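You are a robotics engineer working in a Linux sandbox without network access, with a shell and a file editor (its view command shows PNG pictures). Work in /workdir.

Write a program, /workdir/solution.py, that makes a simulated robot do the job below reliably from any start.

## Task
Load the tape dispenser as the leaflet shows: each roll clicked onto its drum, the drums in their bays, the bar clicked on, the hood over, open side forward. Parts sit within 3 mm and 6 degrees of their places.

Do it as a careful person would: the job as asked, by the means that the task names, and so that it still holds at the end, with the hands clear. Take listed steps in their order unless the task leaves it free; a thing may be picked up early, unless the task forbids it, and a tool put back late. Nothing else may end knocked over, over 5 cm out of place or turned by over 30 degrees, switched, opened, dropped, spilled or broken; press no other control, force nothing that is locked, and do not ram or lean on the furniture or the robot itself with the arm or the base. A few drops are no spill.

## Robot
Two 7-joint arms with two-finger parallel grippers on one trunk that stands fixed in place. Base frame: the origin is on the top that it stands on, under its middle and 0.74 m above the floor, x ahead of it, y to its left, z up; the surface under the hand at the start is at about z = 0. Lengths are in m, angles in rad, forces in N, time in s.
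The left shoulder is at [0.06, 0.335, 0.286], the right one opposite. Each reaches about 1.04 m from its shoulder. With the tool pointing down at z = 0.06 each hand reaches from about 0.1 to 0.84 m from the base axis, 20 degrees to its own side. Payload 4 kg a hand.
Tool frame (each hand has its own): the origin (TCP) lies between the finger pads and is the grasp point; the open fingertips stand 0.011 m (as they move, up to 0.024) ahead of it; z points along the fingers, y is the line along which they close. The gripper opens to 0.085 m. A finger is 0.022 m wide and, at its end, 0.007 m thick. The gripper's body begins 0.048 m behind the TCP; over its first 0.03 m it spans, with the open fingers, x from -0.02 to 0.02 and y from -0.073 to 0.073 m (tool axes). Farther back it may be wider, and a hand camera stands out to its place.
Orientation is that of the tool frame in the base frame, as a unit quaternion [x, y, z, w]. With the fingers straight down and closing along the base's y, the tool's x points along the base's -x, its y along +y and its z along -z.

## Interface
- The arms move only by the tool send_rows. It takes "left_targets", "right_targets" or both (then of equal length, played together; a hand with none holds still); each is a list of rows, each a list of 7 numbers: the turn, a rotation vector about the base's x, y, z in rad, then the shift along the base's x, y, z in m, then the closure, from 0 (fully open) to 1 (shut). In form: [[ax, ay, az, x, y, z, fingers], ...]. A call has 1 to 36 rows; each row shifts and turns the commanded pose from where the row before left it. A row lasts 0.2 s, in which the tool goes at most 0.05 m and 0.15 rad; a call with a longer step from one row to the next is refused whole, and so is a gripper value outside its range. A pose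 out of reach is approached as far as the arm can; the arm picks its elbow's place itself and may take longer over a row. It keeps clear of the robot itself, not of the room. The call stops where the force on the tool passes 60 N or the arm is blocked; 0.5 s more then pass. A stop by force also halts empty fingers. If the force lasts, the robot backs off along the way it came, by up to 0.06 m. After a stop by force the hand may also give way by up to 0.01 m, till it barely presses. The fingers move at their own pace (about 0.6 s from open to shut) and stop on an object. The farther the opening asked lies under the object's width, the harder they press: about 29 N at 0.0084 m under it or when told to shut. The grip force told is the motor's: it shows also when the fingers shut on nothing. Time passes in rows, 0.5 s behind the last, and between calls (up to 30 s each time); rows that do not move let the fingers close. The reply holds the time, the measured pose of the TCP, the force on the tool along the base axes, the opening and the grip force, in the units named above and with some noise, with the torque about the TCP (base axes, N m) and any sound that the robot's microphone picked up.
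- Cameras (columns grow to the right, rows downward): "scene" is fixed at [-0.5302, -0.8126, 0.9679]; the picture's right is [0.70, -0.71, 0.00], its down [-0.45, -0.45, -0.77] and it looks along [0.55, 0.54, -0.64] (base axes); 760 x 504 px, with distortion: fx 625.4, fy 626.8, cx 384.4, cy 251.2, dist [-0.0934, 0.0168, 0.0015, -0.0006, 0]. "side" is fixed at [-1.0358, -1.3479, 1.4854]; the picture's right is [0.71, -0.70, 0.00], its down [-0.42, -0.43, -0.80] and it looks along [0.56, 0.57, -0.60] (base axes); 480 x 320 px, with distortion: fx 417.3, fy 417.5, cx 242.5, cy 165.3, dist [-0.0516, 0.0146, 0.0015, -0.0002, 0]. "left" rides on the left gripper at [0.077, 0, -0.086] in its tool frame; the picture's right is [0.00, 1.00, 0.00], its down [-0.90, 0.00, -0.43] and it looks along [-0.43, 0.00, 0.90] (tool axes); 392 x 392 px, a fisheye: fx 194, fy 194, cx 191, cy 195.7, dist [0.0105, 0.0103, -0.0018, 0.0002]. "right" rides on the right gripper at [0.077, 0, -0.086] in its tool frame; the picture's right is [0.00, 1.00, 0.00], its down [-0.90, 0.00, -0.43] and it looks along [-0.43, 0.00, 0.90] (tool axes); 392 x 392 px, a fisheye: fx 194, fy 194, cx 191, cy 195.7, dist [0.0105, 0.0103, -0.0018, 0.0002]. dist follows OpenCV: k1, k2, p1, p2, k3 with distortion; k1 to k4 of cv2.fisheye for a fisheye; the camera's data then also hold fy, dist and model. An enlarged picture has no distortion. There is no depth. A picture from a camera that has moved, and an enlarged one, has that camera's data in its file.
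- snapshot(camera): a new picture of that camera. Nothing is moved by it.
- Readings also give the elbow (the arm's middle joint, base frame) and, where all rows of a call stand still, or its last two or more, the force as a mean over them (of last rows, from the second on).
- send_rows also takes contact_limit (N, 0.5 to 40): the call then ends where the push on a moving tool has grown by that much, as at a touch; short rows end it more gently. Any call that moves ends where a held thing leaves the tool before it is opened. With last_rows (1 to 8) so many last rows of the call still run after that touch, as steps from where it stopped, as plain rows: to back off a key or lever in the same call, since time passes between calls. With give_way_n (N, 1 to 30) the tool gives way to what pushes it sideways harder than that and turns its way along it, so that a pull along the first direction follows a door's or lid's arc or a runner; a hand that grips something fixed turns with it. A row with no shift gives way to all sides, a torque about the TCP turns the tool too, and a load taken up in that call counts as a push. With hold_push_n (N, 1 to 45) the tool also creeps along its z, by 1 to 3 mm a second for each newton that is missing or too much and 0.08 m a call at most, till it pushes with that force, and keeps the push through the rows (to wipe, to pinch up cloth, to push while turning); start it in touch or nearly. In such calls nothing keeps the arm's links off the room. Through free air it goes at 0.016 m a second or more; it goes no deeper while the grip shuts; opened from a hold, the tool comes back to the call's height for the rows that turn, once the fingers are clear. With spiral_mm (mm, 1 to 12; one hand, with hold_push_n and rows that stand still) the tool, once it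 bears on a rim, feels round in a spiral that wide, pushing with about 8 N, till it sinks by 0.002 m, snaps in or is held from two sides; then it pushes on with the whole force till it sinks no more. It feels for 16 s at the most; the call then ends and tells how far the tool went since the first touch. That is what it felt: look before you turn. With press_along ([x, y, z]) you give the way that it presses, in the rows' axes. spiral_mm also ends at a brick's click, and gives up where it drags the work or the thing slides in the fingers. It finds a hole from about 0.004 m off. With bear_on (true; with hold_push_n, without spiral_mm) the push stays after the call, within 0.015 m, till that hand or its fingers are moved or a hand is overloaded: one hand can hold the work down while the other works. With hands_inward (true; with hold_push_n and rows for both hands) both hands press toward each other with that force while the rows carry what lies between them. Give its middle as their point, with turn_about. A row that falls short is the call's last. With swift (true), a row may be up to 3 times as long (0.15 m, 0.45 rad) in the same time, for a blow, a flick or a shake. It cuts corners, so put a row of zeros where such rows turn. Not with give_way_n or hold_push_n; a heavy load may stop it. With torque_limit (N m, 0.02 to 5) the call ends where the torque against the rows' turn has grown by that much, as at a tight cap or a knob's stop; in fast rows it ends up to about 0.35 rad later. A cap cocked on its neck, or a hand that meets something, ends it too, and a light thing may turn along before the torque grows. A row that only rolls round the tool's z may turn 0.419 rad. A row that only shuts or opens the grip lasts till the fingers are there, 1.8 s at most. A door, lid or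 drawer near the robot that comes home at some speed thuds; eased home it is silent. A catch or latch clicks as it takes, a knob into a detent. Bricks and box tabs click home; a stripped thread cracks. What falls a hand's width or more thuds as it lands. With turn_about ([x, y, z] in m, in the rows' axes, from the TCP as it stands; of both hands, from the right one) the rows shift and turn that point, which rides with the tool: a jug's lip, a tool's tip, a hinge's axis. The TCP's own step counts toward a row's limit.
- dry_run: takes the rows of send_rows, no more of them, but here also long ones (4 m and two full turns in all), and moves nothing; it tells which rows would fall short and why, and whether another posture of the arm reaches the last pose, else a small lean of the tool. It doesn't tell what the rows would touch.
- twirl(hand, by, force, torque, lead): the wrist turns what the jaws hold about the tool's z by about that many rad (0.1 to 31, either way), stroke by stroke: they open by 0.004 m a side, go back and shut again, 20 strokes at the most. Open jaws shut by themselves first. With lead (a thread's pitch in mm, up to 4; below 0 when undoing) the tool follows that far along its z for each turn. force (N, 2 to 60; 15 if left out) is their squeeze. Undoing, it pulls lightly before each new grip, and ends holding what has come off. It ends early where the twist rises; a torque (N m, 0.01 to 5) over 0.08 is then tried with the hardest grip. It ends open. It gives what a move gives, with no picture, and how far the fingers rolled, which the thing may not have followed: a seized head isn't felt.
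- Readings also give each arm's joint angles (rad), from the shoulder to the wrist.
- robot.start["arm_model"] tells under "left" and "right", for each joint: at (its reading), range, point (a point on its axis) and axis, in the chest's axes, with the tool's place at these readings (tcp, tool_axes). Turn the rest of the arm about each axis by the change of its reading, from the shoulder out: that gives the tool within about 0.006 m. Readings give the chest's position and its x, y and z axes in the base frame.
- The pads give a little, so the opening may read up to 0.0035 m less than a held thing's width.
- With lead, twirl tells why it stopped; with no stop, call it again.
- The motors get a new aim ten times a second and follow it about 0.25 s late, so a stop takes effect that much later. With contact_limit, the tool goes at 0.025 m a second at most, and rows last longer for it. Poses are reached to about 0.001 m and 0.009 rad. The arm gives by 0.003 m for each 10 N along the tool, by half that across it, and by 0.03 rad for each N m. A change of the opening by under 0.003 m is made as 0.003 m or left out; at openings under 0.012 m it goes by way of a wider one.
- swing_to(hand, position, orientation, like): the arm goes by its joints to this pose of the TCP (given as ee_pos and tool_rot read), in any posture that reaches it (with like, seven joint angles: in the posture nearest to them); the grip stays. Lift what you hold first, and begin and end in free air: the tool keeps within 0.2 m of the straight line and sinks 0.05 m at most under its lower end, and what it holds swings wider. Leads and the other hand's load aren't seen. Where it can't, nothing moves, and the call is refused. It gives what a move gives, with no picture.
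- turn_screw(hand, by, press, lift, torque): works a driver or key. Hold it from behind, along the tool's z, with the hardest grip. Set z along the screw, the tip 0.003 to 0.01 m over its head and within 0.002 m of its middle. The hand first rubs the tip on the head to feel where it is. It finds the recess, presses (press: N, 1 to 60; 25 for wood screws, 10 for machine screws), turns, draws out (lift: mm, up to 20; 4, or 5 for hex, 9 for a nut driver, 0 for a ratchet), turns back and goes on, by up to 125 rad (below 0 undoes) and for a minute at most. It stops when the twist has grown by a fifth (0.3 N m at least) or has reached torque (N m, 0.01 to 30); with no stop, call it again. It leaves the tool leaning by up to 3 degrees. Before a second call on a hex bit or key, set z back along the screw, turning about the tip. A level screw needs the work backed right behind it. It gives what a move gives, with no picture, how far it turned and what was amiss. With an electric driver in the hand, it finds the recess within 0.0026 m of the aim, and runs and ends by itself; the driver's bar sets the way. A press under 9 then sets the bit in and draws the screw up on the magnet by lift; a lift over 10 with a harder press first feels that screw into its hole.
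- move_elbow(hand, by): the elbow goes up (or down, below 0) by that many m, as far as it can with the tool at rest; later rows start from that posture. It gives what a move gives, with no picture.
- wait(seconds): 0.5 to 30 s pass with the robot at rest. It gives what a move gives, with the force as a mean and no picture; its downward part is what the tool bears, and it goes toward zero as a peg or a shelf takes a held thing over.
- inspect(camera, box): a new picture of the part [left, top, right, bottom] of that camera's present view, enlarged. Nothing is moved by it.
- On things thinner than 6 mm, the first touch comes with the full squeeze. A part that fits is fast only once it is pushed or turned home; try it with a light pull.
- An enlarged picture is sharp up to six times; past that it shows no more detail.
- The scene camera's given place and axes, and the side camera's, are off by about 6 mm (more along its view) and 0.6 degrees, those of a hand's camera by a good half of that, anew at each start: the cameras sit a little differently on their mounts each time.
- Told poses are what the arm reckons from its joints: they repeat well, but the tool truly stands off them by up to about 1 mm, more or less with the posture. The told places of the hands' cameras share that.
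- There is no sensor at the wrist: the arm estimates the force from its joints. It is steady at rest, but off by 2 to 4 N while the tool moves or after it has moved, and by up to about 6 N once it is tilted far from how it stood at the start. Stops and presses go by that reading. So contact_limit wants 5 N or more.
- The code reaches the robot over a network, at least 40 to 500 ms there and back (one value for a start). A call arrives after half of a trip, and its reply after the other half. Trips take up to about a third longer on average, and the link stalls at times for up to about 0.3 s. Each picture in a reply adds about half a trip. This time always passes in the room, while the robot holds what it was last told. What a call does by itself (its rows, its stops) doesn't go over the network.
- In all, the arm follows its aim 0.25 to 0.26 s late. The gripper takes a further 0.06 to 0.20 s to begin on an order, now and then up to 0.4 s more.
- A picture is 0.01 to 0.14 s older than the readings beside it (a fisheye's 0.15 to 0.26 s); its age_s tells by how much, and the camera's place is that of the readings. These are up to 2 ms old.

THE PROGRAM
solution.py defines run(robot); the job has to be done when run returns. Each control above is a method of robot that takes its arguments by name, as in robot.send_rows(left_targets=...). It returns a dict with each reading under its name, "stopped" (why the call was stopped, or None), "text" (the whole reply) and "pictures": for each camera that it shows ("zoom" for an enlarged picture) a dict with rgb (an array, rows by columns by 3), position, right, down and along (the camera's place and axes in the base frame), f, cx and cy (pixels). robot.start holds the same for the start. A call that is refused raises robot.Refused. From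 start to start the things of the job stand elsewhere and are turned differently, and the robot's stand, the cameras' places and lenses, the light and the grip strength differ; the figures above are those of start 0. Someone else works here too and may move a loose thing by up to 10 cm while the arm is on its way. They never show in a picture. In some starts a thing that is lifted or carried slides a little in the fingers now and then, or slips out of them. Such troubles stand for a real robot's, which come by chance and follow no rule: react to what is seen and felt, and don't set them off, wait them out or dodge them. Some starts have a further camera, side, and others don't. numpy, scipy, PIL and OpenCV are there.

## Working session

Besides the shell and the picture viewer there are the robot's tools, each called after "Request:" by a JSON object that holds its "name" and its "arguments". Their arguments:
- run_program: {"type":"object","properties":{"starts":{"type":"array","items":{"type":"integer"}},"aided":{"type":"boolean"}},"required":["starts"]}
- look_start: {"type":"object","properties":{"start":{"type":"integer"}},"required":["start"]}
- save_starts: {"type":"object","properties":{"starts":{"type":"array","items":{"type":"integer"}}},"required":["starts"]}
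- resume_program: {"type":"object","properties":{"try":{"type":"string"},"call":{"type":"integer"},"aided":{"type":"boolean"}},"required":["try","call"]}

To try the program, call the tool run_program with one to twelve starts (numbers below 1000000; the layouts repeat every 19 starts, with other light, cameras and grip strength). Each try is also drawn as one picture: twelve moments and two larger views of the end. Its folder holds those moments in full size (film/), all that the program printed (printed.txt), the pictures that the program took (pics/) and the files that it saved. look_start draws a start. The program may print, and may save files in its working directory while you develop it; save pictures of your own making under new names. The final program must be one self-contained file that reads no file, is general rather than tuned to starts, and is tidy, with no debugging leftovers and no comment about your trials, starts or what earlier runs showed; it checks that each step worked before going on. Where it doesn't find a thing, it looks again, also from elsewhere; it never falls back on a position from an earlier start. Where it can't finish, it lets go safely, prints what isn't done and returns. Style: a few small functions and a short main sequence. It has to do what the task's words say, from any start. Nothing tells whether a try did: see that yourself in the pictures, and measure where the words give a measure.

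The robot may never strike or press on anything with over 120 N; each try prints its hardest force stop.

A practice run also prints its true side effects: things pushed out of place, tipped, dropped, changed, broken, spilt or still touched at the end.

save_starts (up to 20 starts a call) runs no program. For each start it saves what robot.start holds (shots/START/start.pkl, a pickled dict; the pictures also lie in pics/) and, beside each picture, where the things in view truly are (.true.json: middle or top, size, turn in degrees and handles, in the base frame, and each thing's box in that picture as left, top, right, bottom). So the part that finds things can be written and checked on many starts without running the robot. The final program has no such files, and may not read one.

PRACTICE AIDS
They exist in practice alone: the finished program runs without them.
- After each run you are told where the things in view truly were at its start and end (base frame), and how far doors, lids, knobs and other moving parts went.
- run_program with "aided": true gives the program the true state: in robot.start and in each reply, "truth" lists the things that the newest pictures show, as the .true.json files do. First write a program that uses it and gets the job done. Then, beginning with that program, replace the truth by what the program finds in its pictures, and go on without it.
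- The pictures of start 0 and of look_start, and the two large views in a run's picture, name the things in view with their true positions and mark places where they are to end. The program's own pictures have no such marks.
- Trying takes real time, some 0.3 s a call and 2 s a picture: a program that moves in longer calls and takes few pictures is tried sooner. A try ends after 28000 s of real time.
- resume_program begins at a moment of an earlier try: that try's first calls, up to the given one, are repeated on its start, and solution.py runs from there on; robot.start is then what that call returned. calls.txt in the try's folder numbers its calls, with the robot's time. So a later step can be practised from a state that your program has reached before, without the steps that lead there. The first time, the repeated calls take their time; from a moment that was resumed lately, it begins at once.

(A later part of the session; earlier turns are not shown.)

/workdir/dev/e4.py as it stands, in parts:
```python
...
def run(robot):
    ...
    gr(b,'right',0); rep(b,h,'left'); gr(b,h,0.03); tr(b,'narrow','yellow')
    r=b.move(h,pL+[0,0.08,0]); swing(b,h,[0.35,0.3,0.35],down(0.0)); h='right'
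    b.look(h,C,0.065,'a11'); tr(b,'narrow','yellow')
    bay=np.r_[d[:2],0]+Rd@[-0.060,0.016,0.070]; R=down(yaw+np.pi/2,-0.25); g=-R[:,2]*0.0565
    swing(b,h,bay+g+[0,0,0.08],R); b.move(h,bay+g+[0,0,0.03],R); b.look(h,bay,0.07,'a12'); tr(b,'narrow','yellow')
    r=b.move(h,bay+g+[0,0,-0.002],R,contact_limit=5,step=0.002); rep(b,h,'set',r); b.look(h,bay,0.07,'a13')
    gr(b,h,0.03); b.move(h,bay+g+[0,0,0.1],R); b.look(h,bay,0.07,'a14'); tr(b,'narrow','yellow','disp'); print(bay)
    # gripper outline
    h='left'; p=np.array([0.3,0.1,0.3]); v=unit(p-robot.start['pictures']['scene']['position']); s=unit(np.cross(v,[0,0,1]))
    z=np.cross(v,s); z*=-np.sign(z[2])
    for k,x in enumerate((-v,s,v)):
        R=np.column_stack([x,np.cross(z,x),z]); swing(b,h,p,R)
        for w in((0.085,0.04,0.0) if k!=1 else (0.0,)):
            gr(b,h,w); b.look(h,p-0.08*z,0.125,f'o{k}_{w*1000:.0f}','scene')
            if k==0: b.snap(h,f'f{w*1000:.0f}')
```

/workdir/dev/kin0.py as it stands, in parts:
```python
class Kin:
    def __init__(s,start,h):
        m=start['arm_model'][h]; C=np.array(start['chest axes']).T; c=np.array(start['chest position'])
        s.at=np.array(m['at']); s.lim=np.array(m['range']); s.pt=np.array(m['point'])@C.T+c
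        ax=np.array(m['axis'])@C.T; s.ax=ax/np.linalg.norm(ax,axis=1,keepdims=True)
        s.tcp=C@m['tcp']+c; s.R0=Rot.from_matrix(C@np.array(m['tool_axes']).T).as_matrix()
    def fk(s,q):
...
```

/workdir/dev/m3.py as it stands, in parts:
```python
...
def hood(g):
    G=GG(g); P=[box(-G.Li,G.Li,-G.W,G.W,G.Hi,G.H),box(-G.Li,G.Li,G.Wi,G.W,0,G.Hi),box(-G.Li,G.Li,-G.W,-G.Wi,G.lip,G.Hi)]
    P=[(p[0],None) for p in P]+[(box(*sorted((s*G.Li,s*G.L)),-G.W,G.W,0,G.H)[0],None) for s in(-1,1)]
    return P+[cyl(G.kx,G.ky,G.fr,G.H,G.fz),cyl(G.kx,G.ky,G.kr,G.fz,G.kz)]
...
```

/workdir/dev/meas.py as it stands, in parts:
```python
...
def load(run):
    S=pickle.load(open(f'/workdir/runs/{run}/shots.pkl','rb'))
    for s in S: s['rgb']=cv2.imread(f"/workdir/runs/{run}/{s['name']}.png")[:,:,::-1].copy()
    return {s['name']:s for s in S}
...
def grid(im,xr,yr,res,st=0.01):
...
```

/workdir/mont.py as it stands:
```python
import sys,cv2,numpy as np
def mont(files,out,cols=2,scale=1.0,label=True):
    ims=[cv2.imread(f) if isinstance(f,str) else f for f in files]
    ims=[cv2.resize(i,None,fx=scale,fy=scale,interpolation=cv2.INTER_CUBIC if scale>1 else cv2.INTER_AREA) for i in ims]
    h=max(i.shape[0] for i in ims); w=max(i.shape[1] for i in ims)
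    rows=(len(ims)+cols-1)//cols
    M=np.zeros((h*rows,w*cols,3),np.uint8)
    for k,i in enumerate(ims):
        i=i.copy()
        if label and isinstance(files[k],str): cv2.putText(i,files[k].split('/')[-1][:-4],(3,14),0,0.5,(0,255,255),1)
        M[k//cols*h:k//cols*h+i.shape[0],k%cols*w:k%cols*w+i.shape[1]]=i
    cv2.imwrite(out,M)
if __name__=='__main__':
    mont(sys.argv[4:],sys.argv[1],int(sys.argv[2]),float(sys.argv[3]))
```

View /workdir/view/a.png

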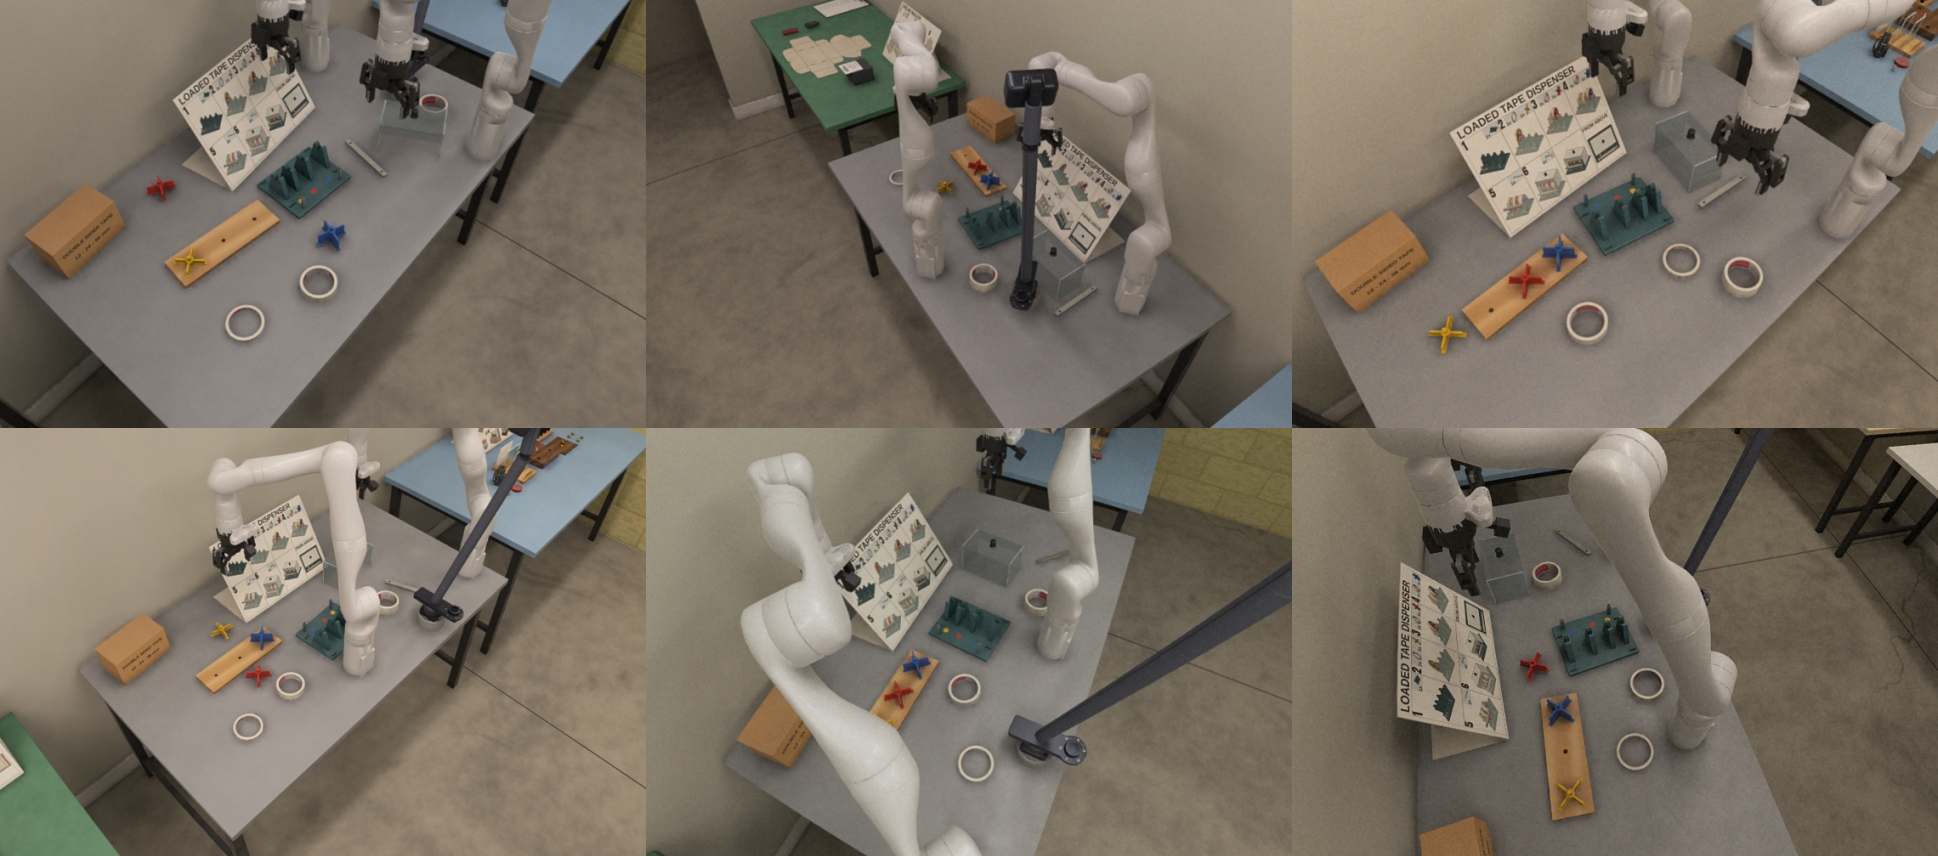

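```bash
cd /workdir && mkdir -p src && cat > src/a_shapes.py <<'E'
"""Loads the tape dispenser: rolls onto drums, drums into their bays, then the bar and the hood.

Every thing has a small solid model. The models are found in the pictures by their edges and
colours, and the same models keep the arms clear of the things. A pose is a 4 x 4 matrix.
"""
import itertools

import cv2
import numpy as np
from scipy.sparse.csgraph import dijkstra
from scipy.spatial import ConvexHull, cKDTree
from scipy.spatial.distance import cdist
from scipy.spatial.transform import Rotation

MM = 0.001
DEG = np.pi / 180
X, Y, Z = np.eye(3)
RANDOM = np.random.default_rng(0)


# ---------------------------------------------------------------- poses

def frame(shift=(0, 0, 0), turn=(0, 0, 0)):
    pose = np.eye(4)
    pose[:3, :3] = Rotation.from_rotvec(turn).as_matrix()
    pose[:3, 3] = shift
    return pose


def spin(angle, axis=Z):
    return frame(turn=angle * np.asarray(axis))


def axes_frame(y, z, origin=(0, 0, 0)):
    pose = frame(origin)
    pose[:3, :3] = np.column_stack([np.cross(y, z), y, z])
    return pose


def inverse(pose):
    return np.linalg.inv(pose)


def carry(pose, points):
    """The points as one pose, or each of a stack of poses, places them."""
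    points = np.asarray(points, float)
    if points.ndim == 1:
        return pose[..., :3, :3] @ points + pose[..., :3, 3]
    return points @ np.swapaxes(pose[..., :3, :3], -1, -2) + pose[..., None, :3, 3]


def unit(v):
    return v / np.maximum(np.linalg.norm(v, axis=-1, keepdims=True), 1e-12)


def turn_between(a, b):
    return Rotation.from_matrix(b[..., :3, :3] @ np.swapaxes(a[..., :3, :3], -1, -2)).as_rotvec()


def apart(a, b):
    """Distance and angle between poses."""
    return (np.linalg.norm(a[..., :3, 3] - b[..., :3, 3], axis=-1),
            np.linalg.norm(turn_between(a, b), axis=-1))


# ---------------------------------------------------------------- solid models (sizes in mm)

def box(x0, x1, y0, y1, z0, z1):
    return np.array(list(itertools.product((x0, x1), (y0, y1), (z0, z1))), float)


def circle(x, y, radius, z, count=24):
    angle = np.arange(count) * 2 * np.pi / count
    return np.column_stack([x + radius * np.cos(angle), y + radius * np.sin(angle), z + 0 * angle])


def peg(x, y, radius, z0, z1, top=None, count=24):
    return np.vstack([circle(x, y, radius, z0, count), circle(x, y, top or radius, z1, count)])


def slab(x0, x1, outline):
    """An outline in y and z, drawn out along x."""
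    return np.array([(x, y, z) for x in (x0, x1) for y, z in outline], float)


def ring_edges(x, y, radius, z):
    points = circle(x, y, radius, z, max(12, int(2 * radius)))
    out = unit(points - (x, y, z))
    return np.stack([points * MM, np.cross(Z, out), 0 * out + Z, out], 1)


def hull_edges(hull, step):
    """Samples along the edges: place, direction and the normals of the two faces."""
    samples = []
    for face, (corners, neighbours) in enumerate(zip(hull.simplices, hull.neighbors)):
        for k, other in enumerate(neighbours):
            n1, n2 = hull.equations[[face, other], :3]
            if face < other and n1 @ n2 < 0.9999:
                a, b = hull.points[np.delete(corners, k)]
                count = max(1, round(np.linalg.norm(b - a) / step))
                samples += [(a + (b - a) * (i + 0.5) / count, unit(b - a), n1, n2) for i in range(count)]
    return np.array(samples)


def hull_skin(hull, step=4 * MM):
    samples = []
    for a, b, c in hull.points[hull.simplices]:
        count = int(max(np.linalg.norm([b - a, c - a, c - b], axis=1)) / step) + 1
        u, v = np.nonzero(np.add.outer(np.arange(count + 1), np.arange(count + 1)) <= count)
        samples.append(a + np.outer(u / count, b - a) + np.outer(v / count, c - a))
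    return np.vstack(samples)


def thinned(points, step):
    """Indices of one point for each cell of a grid."""
    return np.unique(np.floor(points / step + 0.37), axis=0, return_index=True)[1]


def inside(solids, points):
    return np.any([np.all(points @ s[:, :3].T + s[:, 3] < 0, 1) for s in solids], 0)


def hidden(solids, points, eye):
    """Which points have one of the convex solids between them and the eye."""
    covered = np.zeros(len(points), bool)
    for planes in solids:
        height = points @ planes[:, :3].T + planes[:, 3] + 0.3 * MM
        rise = (eye - points) @ planes[:, :3].T
        cross = -height / np.where(np.abs(rise) < 1e-12, 1e-12, rise)
        enter = np.where(rise < 0, cross, 0).max(1).clip(0)
        covered |= enter < np.where(rise > -1e-12, cross, 1).min(1).clip(None, 1)
    return covered


class Shape:
    """Convex pieces, given by their corners, with rings drawn on them and patches of colour."""

    def __init__(self, pieces, paint, rings=(), drawn=None, clear=(), step=3):
        def hulls(corner_sets):
            return [ConvexHull(corners * MM) for corners in corner_sets]

        def planes(hull):
            return np.unique(hull.equations.round(7), axis=0)

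        self.solids = [planes(h) for h in hulls(pieces)]
        every = hulls([*pieces, *clear])
        edges = np.concatenate([hull_edges(h, step * MM) for h in (hulls(drawn) if drawn else every)])
        if not drawn:
            place, _, n1, n2 = edges.transpose(1, 0, 2)
            filled = sum(inside([planes(h) for h in every], place + 0.4 * MM * (i * n1 + j * n2))
                         for i, j in ((1, -1), (1, 1), (-1, 1)))
            edges = edges[filled % 2 == 0]
        self.edges = np.concatenate([edges] + [ring_edges(*ring) for ring in rings])
        skin = np.vstack([hull_skin(h) for h in every])
        self.skin = skin[thinned(skin, 3 * MM)]
        self.paint = {colour: np.array(points, float) * MM for colour, points in paint.items()}

    def visible(self, eye):
        """The edge samples that show from a place given in the shape's own frame."""
        place, _, n1, n2 = self.edges.transpose(1, 0, 2)
        facing1, facing2 = np.sum(n1 * (eye - place), 1), np.sum(n2 * (eye - place), 1)
        edges = self.edges[(np.sum(n1 * n2, 1) < 0.9) | (facing1 * facing2 < 0)]
        return edges[~hidden(self.solids, edges[:, 0], eye)]


def lattice(xs, ys, z):
    return list(itertools.product(xs, ys, [z]))


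ROLL_WIDTH = {"yellow": 12, "red": 24, "blue": 36}
BAY_X = {"yellow": -60, "red": -12, "blue": 48}
AXLE_Y, AXLE_Z = 16, 70
ROLL_OUTER, ROLL_INNER, ROLL_SEAT = 45.5, 38, 13
POST_X, POST_Y, POST_Z = 72, -70, 52
PLATE_Z = 14
HOLES_X, HOLE_FLOOR = (-102, 0, 102), 4
QUARTERS = [spin(k * 90 * DEG) for k in range(4)]


def dispenser_shape():
    pieces = [box(-105, 105, -86, 86, 0, PLATE_Z)]
    for x, web in ((-81, (-7, 0)), (-39, (-1.5, 1.5)), (15, (-1.5, 1.5)), (81, (0, 7))):
        for side in (-1, 1):
            outline = ((5.4, PLATE_Z), (36, PLATE_Z), (17, 84), (10.4, 84), (5.4, 76))
            pieces.append(slab(x - 7, x + 7, [(AXLE_Y + side * y, z) for y, z in outline]))
        pieces.append(box(x - 7, x + 7, AXLE_Y - 5.4, AXLE_Y + 5.4, PLATE_Z, 65))
        pieces.append(box(x + web[0], x + web[1], AXLE_Y - 5.4, AXLE_Y + 5.4, 65, 76))
    for side in (-1, 1):
        pieces.append(peg(side * POST_X, POST_Y, 6, PLATE_Z, POST_Z))
        pieces.append(peg(side * POST_X, POST_Y, 2.7, POST_Z, 62))
        pieces += [box(side * 88 - 10, side * 88 + 10, y - 2, y + 2, PLATE_Z, 20) for y in (-42, 74.5)]
    dots = {"yellow": -61, "red": -12, "blue": 49}
    paint = {"teal": lattice(range(-96, 97, 24), (-78, -34, 16, 64), PLATE_Z)}
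    return Shape(pieces, paint, rings=[(x, -51, 8.5, PLATE_Z) for x in dots.values()], step=4)


def drum_pieces(width):
    top = ROLL_SEAT + width
    spoke = slab(-2, 2, ((0, ROLL_SEAT), (37.5, ROLL_SEAT), (37.5, top - 4), (34.5, top), (0, top)))
    arms = [carry(turn, piece) for turn in QUARTERS for piece in (spoke, box(-5, 5, 0, 43, 10, ROLL_SEAT))]
    return [peg(0, 0, 5, 0, top + 13), peg(0, 0, 10, 10, top)] + arms


def drum_paint(colour):
    top = ROLL_SEAT + ROLL_WIDTH[colour]
    return {colour: [carry(turn, (r, 0, top - 1)) for turn in QUARTERS for r in (6, 14, 22, 30)]}


def roll_pieces(z0, z1):
    rims = [circle(0, 0, r, z) for r in (ROLL_INNER + 0.6, ROLL_OUTER - 0.3) for z in (z0 + 0.3, z1 - 0.3)]
    return [np.vstack([rim[[k - 1, k]] for rim in rims]) for k in range(24)]


def roll_shape(width, z=0):
    return Shape(roll_pieces(z, z + width), {"cream": circle(0, 0, 41.7, z + width)},
                 rings=[(0, 0, ROLL_INNER, z), (0, 0, ROLL_INNER, z + width)],
                 drawn=[peg(0, 0, ROLL_OUTER, z, z + width, count=64)])


def loaded_shape(colour):
    shape = Shape(drum_pieces(ROLL_WIDTH[colour]), drum_paint(colour), step=2.5)
    roll = roll_shape(ROLL_WIDTH[colour], ROLL_SEAT)
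    shape.solids += roll.solids
    shape.edges = np.concatenate([shape.edges, roll.edges])
    shape.skin = np.vstack([shape.skin, roll.skin])
    shape.paint.update(roll.paint)
    return shape


def bar_shape():
    return Shape([box(-88, 88, -8, 8, -6, 6)], {"steel": lattice(range(-56, 57, 14), [0], 6)},
                 rings=[(x, 0, 3, z) for x in (-POST_X, POST_X) for z in (-6, 6)])


def hood_shape():
    plates = [box(-89, 89, -55, 55, 109, 112), box(-89, 89, 52, 55, 0, 109), box(-89, 89, -55, -52, 78, 109)]
    ends = [box(-92, -89, -55, 55, 0, 112), box(89, 92, -55, 55, 0, 112)]
    return Shape([peg(0, 0, 11.5, 112, 115), peg(0, 0, 9.5, 115, 135)],
                 {"black": [*circle(0, 0, 4, 132, 6), *circle(0, 0, 4, 122, 6)]}, clear=plates + ends)


def board_shape():
    paint = {"wood": lattice((-140, -70, -35, 35, 70, 140), (-36, -18, 18, 36), PLATE_Z)}
    return Shape([box(-150, 150, -48, 48, 0, PLATE_Z)], paint,
                 rings=[(x, 0, 5.3, PLATE_Z) for x in HOLES_X], step=5)


def leaflet_shape():
    sheet = [(x, -96 + 110 * k, 265 * k) for x in range(-180, 181, 40) for k in (0.12, 0.36, 0.6, 0.84)]
    return Shape([slab(-210, 210, ((-96, 0), (14, 265), (96, 0)))], {"cream": sheet}, step=10)


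def carton_shape():
    return Shape([box(-100, 100, -55, 55, 0, 110)], {"wood": lattice(range(-80, 81, 40), (-40, 0, 40), 110)},
                 step=6)


E
cat > src/b_arm.py <<'E'
# ---------------------------------------------------------------- the robot's body

OPEN = 0.085
PAD_HALF = 0.011
CAMERA_PLACE = np.array([0.077, 0, -0.086])
CAMERA_AXIS = unit(np.array([-0.43, 0, 0.90]))


def tip_reach(opening):
    """How far the fingertips stand ahead of the TCP."""
    return 0.011 + np.sqrt(0.0567 ** 2 - (opening / 2 - 0.0055) ** 2) - 0.043


def box_balls(x0, x1, y0, y1, z0, z1, radius):
    """Balls (x, y, z, radius) that fill a box given in mm."""
    spans = [np.linspace(a + radius, b - radius, int(np.ceil((b - a - 2 * radius) / (1.5 * radius))) + 1)
             if b - a > 2 * radius else [(a + b) / 2] for a, b in ((x0, x1), (y0, y1), (z0, z1))]
    return np.array(list(itertools.product(*spans, [radius]))) * MM


def rod_balls(a, b, radius, count):
    """Balls along the line from a to b, or along each of many such lines."""
    centres = a[..., None, :] + np.linspace(0, 1, count)[:, None] * (b - a)[..., None, :]
    return np.concatenate([centres, np.full((*centres.shape[:-1], 1), radius)], -1)


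def hand_balls(opening):
    gap, tip = opening / 2 / MM, tip_reach(opening) / MM
    finger = np.vstack([box_balls(-12, 12, gap - 0.5, gap + 8, tip - 16, tip + 0.5, 4.3),
                        box_balls(-12.5, 12.5, gap - 0.5, gap + 13.5, tip - 42, tip - 7, 7),
                        box_balls(-16, 16, gap, gap + 31, tip - 64, tip - 33, 13),
                        box_balls(-22, 22, 0, 64 + gap / 4, -98, -42, 22)])
    return np.vstack([finger, finger * (1, -1, 1, 1), box_balls(-40, 40, -40, 40, -190, -80, 40),
                      box_balls(-57, -25, -28, 28, -122, -78, 16), box_balls(30, 98, -26, 26, -116, -80, 18),
                      box_balls(30, 78, -48, 48, -168, -132, 18)])


def placed_balls(pose, balls):
    centres = carry(pose, balls[:, :3])
    return np.concatenate([centres, np.broadcast_to(balls[:, 3:], (*centres.shape[:-1], 1))], -1)


MAST = np.vstack([box_balls(-58, 58, -58, 58, -30, 110, 58), box_balls(-130, 90, -45, 45, 60, 130, 35),
                  rod_balls(np.array([0, 0, 0.1]), np.array([-0.3, 0, 1.0]), 0.035, 30)])


class Chain:
    """Kinematics of one arm, for many postures at once."""

    def __init__(self, start, side):
        model = start["arm_model"][side]
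        chest = axes_frame(*np.array(start["chest axes"])[1:], start["chest position"])
        self.zero, self.limits = np.array(model["at"]), np.array(model["range"])
        self.points = carry(chest, model["point"])
        self.axes = unit(np.array(model["axis"]) @ chest[:3, :3].T)
        self.cross = np.cross(np.eye(3), self.axes[:, None])
        self.tool = chest @ axes_frame(*unit(np.array(model["tool_axes"]))[1:], model["tcp"])
        self.column = rod_balls(self.points[0] * (1, 1, 0), self.points[1], 0.06, 9)

    def forward(self, joints):
        """Tool poses, and a point and the axis of each joint."""
        turn = (np.atleast_2d(joints) - self.zero)[..., None, None]
        steps = np.eye(3) + np.sin(turn) * self.cross + (1 - np.cos(turn)) * (self.cross @ self.cross)
        link = np.tile(np.eye(4), (len(turn), 1, 1))
        points, axes = [], []
        for k in range(7):
            points.append(carry(link, self.points[k]))
            axes.append(link[:, :3, :3] @ self.axes[k])
            link[:, :3, :3] = link[:, :3, :3] @ steps[:, k]
            link[:, :3, 3] = points[-1] - link[:, :3, :3] @ self.points[k]
        return link @ self.tool, np.stack(points, 1), np.stack(axes, 1)

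    def facing(self, bearing, lean=0.3, bend=1.7):
        """Elbow-up postures toward these bearings, with the tool pointing down."""
        bearing = np.atleast_1d(bearing)
        joints = np.tile([0, lean, 0, bend, 0, np.pi - lean - bend, 0.0], (len(bearing), 1))
        joints[:, 0] = bearing * self.axes[0, 2]
        return joints

    def solve(self, poses, joints=None):
        """Postures with the elbow up that reach the poses, and which of them do."""
        if joints is None:
            wrist = carry(poses, -0.31 * Z) - self.points[0]
            joints = self.facing(np.arctan2(wrist[:, 1], wrist[:, 0]).clip(-2.6, 2.6))
            tool, _, axes = self.forward(joints)
            joints[:, 6] = np.arctan2(np.sum(np.cross(tool[:, :3, 1], poses[:, :3, 1]) * axes[:, 6], 1),
                                      np.sum(tool[:, :3, 1] * poses[:, :3, 1], 1))
        joints = np.array(np.broadcast_to(joints, (len(poses), 7)))
        for rounds_left in range(28, 0, -1):
            tool, points, axes = self.forward(joints)
            miss = np.hstack([poses[:, :3, 3] - tool[:, :3, 3], 0.3 * turn_between(tool, poses)])
            rates = np.concatenate([np.cross(axes, tool[:, None, :3, 3] - points), 0.3 * axes], 2)
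            drift = np.outer(-0.3 * joints[:, 2] * (rounds_left > 5), np.eye(7)[2])
            wanted = miss - np.einsum("nj,nji->ni", drift, rates)
            damped = np.swapaxes(rates, 1, 2) @ rates + 2e-4 * np.eye(6)
            step = drift + (rates @ np.linalg.solve(damped, wanted[..., None]))[..., 0]
            joints += step / np.maximum(1, np.abs(step).max(1, keepdims=True) / 0.4)
            joints[:, 6] = (joints[:, 6] + np.pi) % (2 * np.pi) - np.pi
            joints[:, :6] = joints[:, :6].clip(self.limits[:6, 0] + 0.04, self.limits[:6, 1] - 0.04)
        return joints, (np.linalg.norm(miss, axis=1) < 0.5 * MM) & (np.abs(joints[:, 6]) < 2.9)

    def balls(self, joints, carried):
        """The moving links, then the balls that ride with the tool."""
        tool, points, _ = self.forward(joints)
        shoulder, elbow, wrist = points[:, 1], points[:, 3], points[:, 5]
        return np.concatenate([rod_balls(shoulder, elbow, 0.062, 10)[:, 3:], rod_balls(elbow, wrist, 0.058, 8),
                               rod_balls(wrist, carry(tool, -0.19 * Z), 0.05, 4), placed_balls(tool, carried)], 1)


E
cat > src/c_vision.py <<'E'
# ---------------------------------------------------------------- pictures

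class View:
    """A picture with its camera, and the balls of the robot that may be in the way."""

    def __init__(self, picture, camera, mounts, body):
        self.rgb, self.camera, self.mounts = picture["rgb"], camera, mounts
        axes = np.column_stack([picture["right"], picture["down"], picture["along"]])
        self.told = frame(picture["position"], Rotation.from_matrix(axes).as_rotvec())
        self.focal = np.array([picture["f"], picture.get("fy", picture["f"])])
        self.middle = np.array([picture["cx"], picture["cy"]])
        self.model, self.lens = picture.get("model"), picture.get("dist")
        self.size = np.array(self.rgb.shape[1::-1])
        self.body = body[np.linalg.norm(body[:, :3] - picture["position"], axis=1) > body[:, 3] + 0.02]
        self.cache = {}

    @property
    def pose(self):
        return self.told @ self.mounts[self.camera]

    def project(self, points):
        """Pixels of the points; far outside the picture for those that the lens doesn't take in."""
        pose = self.pose
        local = (points - pose[:3, 3]) @ pose[:3, :3]
        flat = local[..., :2] / np.maximum(local[..., 2:], 1e-6)
        square = np.sum(flat * flat, -1, keepdims=True).clip(1e-12, 9)
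        if self.model == "fisheye":
            angle = np.arctan(np.sqrt(square))
            flat = flat * angle * np.polyval([*self.lens[::-1], 1], angle * angle) / np.sqrt(square)
        elif self.model:
            k1, k2, p1, p2, k3 = self.lens
            skew = np.array([p2, p1])
            flat = flat * (np.polyval([k3, k2, k1, 1], square) + 2 * flat @ skew[:, None]) + square * skew
        return np.where(square < 4.4, flat * self.focal + self.middle, -1e4)

    def shows(self, points, margin=3):
        """Which points are in the picture and not behind the robot."""
        pixels = self.project(points)
        shown = np.all((pixels > margin) & (pixels < self.size - 1 - margin), 1)
        eye = self.pose[:3, 3]
        rays, centres = points[shown] - eye, self.body[:, :3] - eye
        along = unit(rays) @ centres.T
        gap = self.body[:, 3] ** 2 - np.sum(centres * centres, 1) + along ** 2
        front = along - np.sqrt(gap.clip(0)) < np.linalg.norm(rays, axis=1, keepdims=True)
        shown[shown] = ~np.any((gap > 0) & (along > 0) & front, 1)
        return shown

    def edge_field(self, blur):
        """The structure tensor of the picture, with the level of its grain."""
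        if blur not in self.cache:
            self.cache[blur] = edge_tensor(self.rgb.astype(np.float32), blur)
        return self.cache[blur]


def edge_tensor(image, blur):
    """For each pixel the edge's energy and its direction, as cosine and sine of twice the angle."""
    image = cv2.GaussianBlur(image, (0, 0), blur)
    across, down = cv2.Sobel(image, -1, 1, 0), cv2.Sobel(image, -1, 0, 1)
    xx, yy, xy = (cv2.transform(product, np.ones((1, 3), np.float32))
                  for product in (across * across, down * down, across * down))
    return np.dstack([xx + yy, xx - yy, 2 * xy]), float(np.median((xx + yy)[::3, ::3])) + 1e-6


def sample(image, pixels):
    pixels = pixels.astype(np.float32)
    return cv2.remap(image, pixels[..., 0], pixels[..., 1], cv2.INTER_LINEAR)


def doubled(normals):
    return np.stack([normals[..., 0] ** 2 - normals[..., 1] ** 2, 2 * normals[..., 0] * normals[..., 1]], -1)


# ---------------------------------------------------------------- fitting a model to close views

class Outline:
    """The edges of a model in one view, and how they move there with the model's parameters."""

    def __init__(self, view, edges, place, values):
        self.view = view
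        points = place(values, view, edges[:, 0])
        self.pixels = view.project(points)
        along = unit(view.project(place(values, view, edges[:, 0] + 0.1 * MM * edges[:, 1])) - self.pixels)
        self.normals = along[:, ::-1] * (1, -1)
        self.rates = np.stack([(view.project(place(values + nudge, view, edges[:, 0])) - self.pixels) / 1e-5
                               for nudge in 1e-5 * np.eye(len(values))], -1).clip(-1e5, 1e5)
        self.scale = view.focal[0] / np.linalg.norm(points.mean(0) - view.pose[:3, 3])

    def support(self, steps, slack):
        """How well the picture's edges bear out each of many steps of the parameters."""
        tensor, grain = self.view.edge_field(1.2)
        field = cv2.GaussianBlur(tensor[..., 1:] / (tensor[..., :1] + 8 * grain), (0, 0),
                                 max(0.8, slack * self.scale))
        some = slice(None, None, 1 + len(self.pixels) // 250)
        pixels = self.pixels[some] + np.moveaxis(self.rates[some] @ steps.T, -1, 0)
        return np.sum(sample(field, pixels) * doubled(self.normals[some]), (1, 2)) * some.step

    def match(self, reach):
        """Offset (m) of the nearest like edge across each sample, and the trust in it."""
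        tensor, grain = self.view.edge_field(1.0)
        span = max(2.0, round(reach * self.scale))
        offsets = np.arange(-span, span + 0.1, 0.5)
        line = sample(tensor, self.pixels[:, None] + offsets[:, None] * self.normals[:, None])
        response = np.sum(line[..., 1:] * doubled(self.normals)[:, None], -1)
        before, here, after = response[:, :-2], response[:, 1:-1], response[:, 2:]
        trust = (here / (line[:, 1:-1, 0] + 6 * grain) * (here >= before) * (here > after)).clip(0)
        merit = trust * np.exp(-0.7 * (offsets[1:-1] / span) ** 2) * here.clip(1e-9) ** 0.15
        best = np.arange(len(merit)), merit.argmax(1)
        vertex = (before - after)[best] / (before - 2 * here + after)[best].clip(None, -1e-9)
        return (offsets[1:-1][best[1]] + 0.25 * vertex.clip(-1, 1)) / self.scale, trust[best]


def fit(views, edges_in, place, spread):
    """The parameters that lay a model's edges on those of the pictures, and the share that fits.

    place(values, view, points) puts model points into the room; spread tells how far each value
    may be from zero. A random search that narrows is followed by robust least squares.
    """
    def outlines(values):
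        return [Outline(view, edges, place, values) for view, edges in shown if len(edges) > 5]

    values, cover = np.zeros(len(spread)), np.diag(spread ** 2)
    shown = [(view, edges_in(values, view)) for view in views]
    for slack in (2.0, 1.5, 1.1, 0.8, 0.6, 0.4):
        if not (lines := outlines(values)):
            return values, 0.0
        steps = np.vstack([0 * values, RANDOM.multivariate_normal(0 * values, cover, 1200)])
        merit = sum(line.support(steps, slack * MM) for line in lines)
        merit *= np.exp(-0.02 * np.mean(((values + steps) / spread) ** 2, 1))
        best = steps[np.argsort(-merit)[:24]]
        cover = 1.5 * np.cov(best.T) + 0.08 * cover
        values = values + best[:4].mean(0) * 0 + best[0]
    shown = [(view, edges_in(values, view)) for view in views]
    for reach in (2.0, 1.5, 1.0, 1.0, 0.8):
        if not (lines := outlines(values)):
            return values, 0.0
        rates = np.vstack([np.einsum("ni,nij->nj", k.normals, k.rates) / k.scale for k in lines])
        offset, trust = np.hstack([line.match(reach * MM) for line in lines])
        pixel = np.hstack([np.full(len(k.pixels), max(1 / k.scale, 0.3 * MM)) for k in lines])
        step = 0 * values
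        for _ in range(5):
            weight = trust ** 2 / (pixel ** 2 * reach + (offset - rates @ step) ** 2) / 8
            step = np.linalg.solve(rates.T @ (rates * weight[:, None]) + np.diag(spread ** -2.0),
                                   rates.T @ (weight * offset) - values / spread ** 2)
        values = values + step
    return values, float(np.mean((trust > 0.4) & (np.abs(offset - rates @ step) < 0.25 * MM + 0.7 * pixel)))


E
cat > dev/lib.py <<'E'
import sys,glob,pickle,time,os
sys.path.insert(0,'/workdir')
src=''.join(open(f).read() for f in sorted(glob.glob('/workdir/src/*.py')))
open('/workdir/dev/built.py','w').write(src)
sys.path.insert(0,'/workdir/dev')
from built import *
from mont import mont
np.set_printoptions(suppress=True,linewidth=200,precision=3)
def survey_data(s,mounts=None):
    d=pickle.load(open(f'/workdir/runs/007_start{s}/survey.pkl','rb'))
    ch={h:Chain(d['start'],h) for h in('left','right')}
    mounts=mounts or {c:np.eye(4) for c in('left','right','scene','side')}
    V=[]
    for cam,P,st,tag in d['views']:
        body=np.vstack([MAST]+[b for h in ch for b in(ch[h].column,ch[h].balls(st[h][0],hand_balls(st[h][1]))[0])])
        v=View(P,cam,mounts,body); v.tag=tag; v.st=st; V.append(v)
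    return V,d['truth'],ch,mounts
def tpose(t,z=None,dyaw=0): return frame([*t['centre'][:2],t['foot_top_z'][0] if z is None else z],Z*(t['yaw']+dyaw)*DEG)
def dots(im,px,k,col=(0,255,0),r=0.9):
    for u in px:
        if abs(u).max()<5000: cv2.circle(im,tuple(np.round(((u+.5)*k-.5)*16).astype(int)),int(r*16),col,-1,cv2.LINE_AA,4)
def big(v,k=1): return cv2.resize(v.rgb[:,:,::-1],None,fx=k,fy=k,interpolation=cv2.INTER_CUBIC)
def balls(im,v,B,k,col=(0,255,255)):
    eye=v.pose[:3,3]
    for b in B:
        d=b[:3]-eye; L=np.linalg.norm(d)
        if L<b[3]+0.002: continue
        d/=L; a=unit(np.cross(d,[.1,.2,1])); c=np.cross(d,a); t=np.linspace(0,6.283,24); s=b[3]/L
        px=v.project(eye+np.sqrt(1-s*s)*d+s*(np.outer(np.cos(t),a)+np.outer(np.sin(t),c)))
        if np.abs(px).max()<3000: cv2.polylines(im,[(px*k).astype(np.int32)],True,col,1,cv2.LINE_AA)
E
cat > dev/t1.py <<'E'
from lib import *
t=time.time(); L=leaflet_shape(); D=dispenser_shape(); H=hood_shape(); print(time.time()-t,len(D.edges),len(D.skin),len(hand_balls(0.03)))
ims=[]
for s in (0,2,8,15):
    V,T,ch,m=survey_data(s)
    for h in ch: print(np.round(ch[h].forward(V[-1].st[h][0])[0][0,:3,3]-V[-1].st[h][2],4))
    v=V[0]; im=big(v,1.3); balls(im,v,v.body,1.3)
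    if 'leaflet' in T:
        P=tpose(T['leaflet']); dots(im,v.project(carry(P,L.visible(carry(inverse(P),v.pose[:3,3]))[:,0])),1.3,r=1.5)
    ims.append(im)
mont(ims,'../view/a.png',2,1)
E
cd dev && python3 t1.py
```

```text
0.16446161270141602 2095 13333 86
[-0.  0.  0.]
[0.    0.001 0.   ]
[-0.     0.001  0.   ]
[-0.  0. -0.]
[0.001 0.001 0.   ]
[-0.  0. -0.]
[ 0.  0. -0.]
[-0.    -0.     0.001]
```

View /workdir/view/a.png

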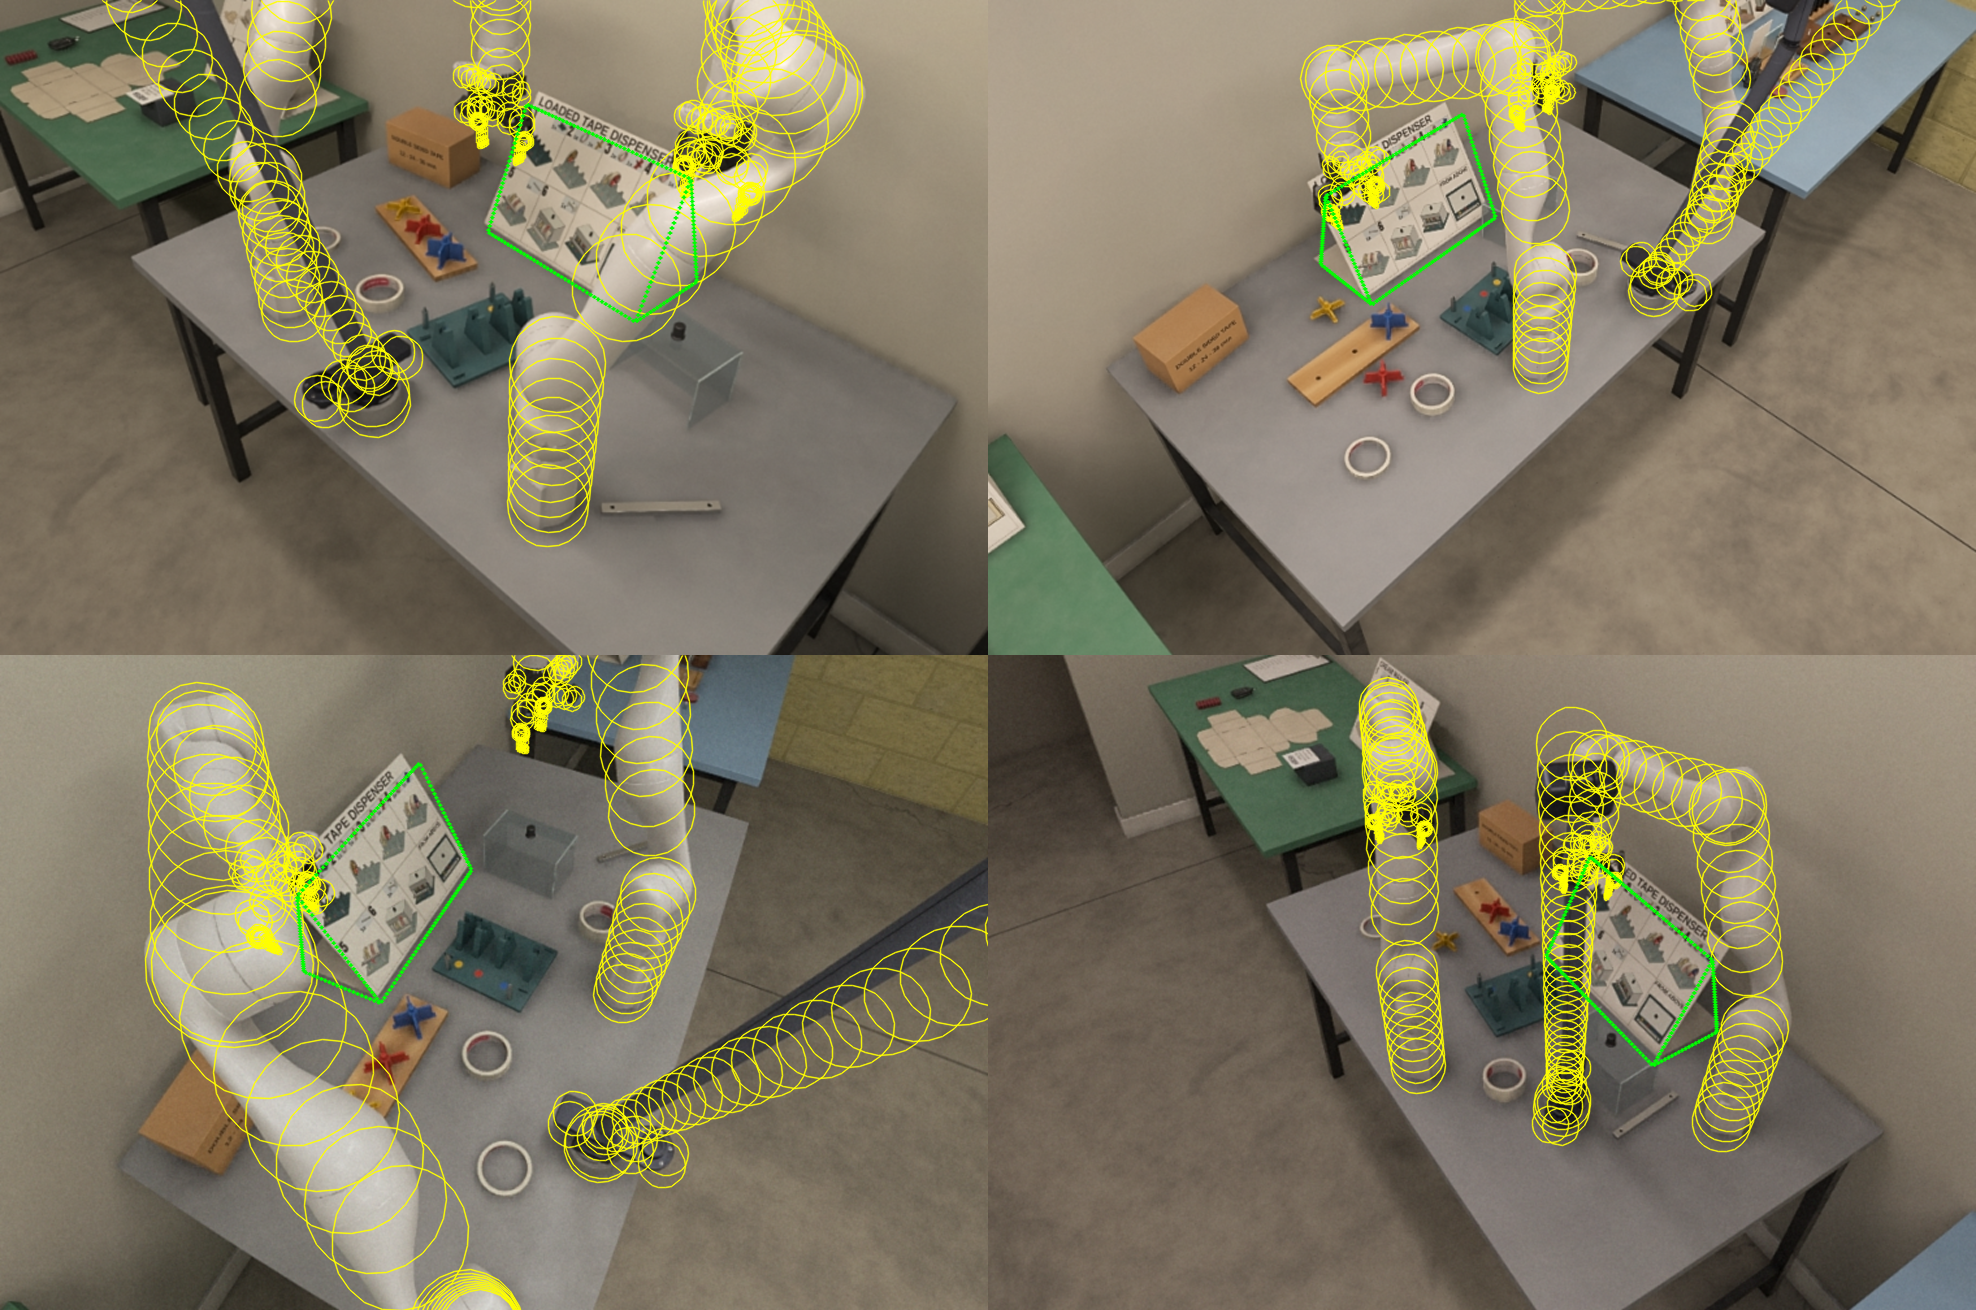

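```bash
cd /workdir && python3 - <<'E'
import re
s=open('src/a_shapes.py').read()
s=s.replace("-96 + 110 * k","-96 + 135 * k").replace("(14, 265)","(39, 265)")
open('src/a_shapes.py','w').write(s)
s=open('src/b_arm.py').read()
s=s.replace("np.array([0, 0, 0.1]), np.array([-0.3, 0, 1.0]), 0.035, 30)])","np.array([0.01, 0, 0.1]), np.array([-0.21, 0, 0.95]), 0.03, 30),\n                  box_balls(-260, -120, -80, 80, 850, 980, 60)])")
s=s.replace("self.points[0] * (1, 1, 0), self.points[1], 0.06, 9)","self.points[0] * (1, 1, 0), self.points[1] + 0.02 * Z, 0.06, 10)")
s=s.replace("0.062, 10)[:, 3:]","0.064, 10)[:, 2:]")
open('src/b_arm.py','w').write(s)
E
cat > dev/t1.py <<'E'
from lib import *
L=leaflet_shape()
ims=[]
for s,ks in ((0,(0,6,8)),(8,(0,5,7)),(2,(0,8,9))):
  V,T,ch,m=survey_data(s)
  for i in ks:
    v=V[i]; k=1.3 if i else 1.0; im=big(v,k); balls(im,v,MAST if i==0 else v.body,k)
    if 'leaflet' in T:
        P=tpose(T['leaflet']); dots(im,v.project(carry(P,L.visible(carry(inverse(P),v.pose[:3,3]))[:,0])),k,r=1)
    ims.append(im[:510,:640] if s!=8 and s!=2 else im[:510,-640:])
mont(ims,'../view/a.png',3,1)
E
cd dev && python3 t1.py
```

```text
(no output)
```

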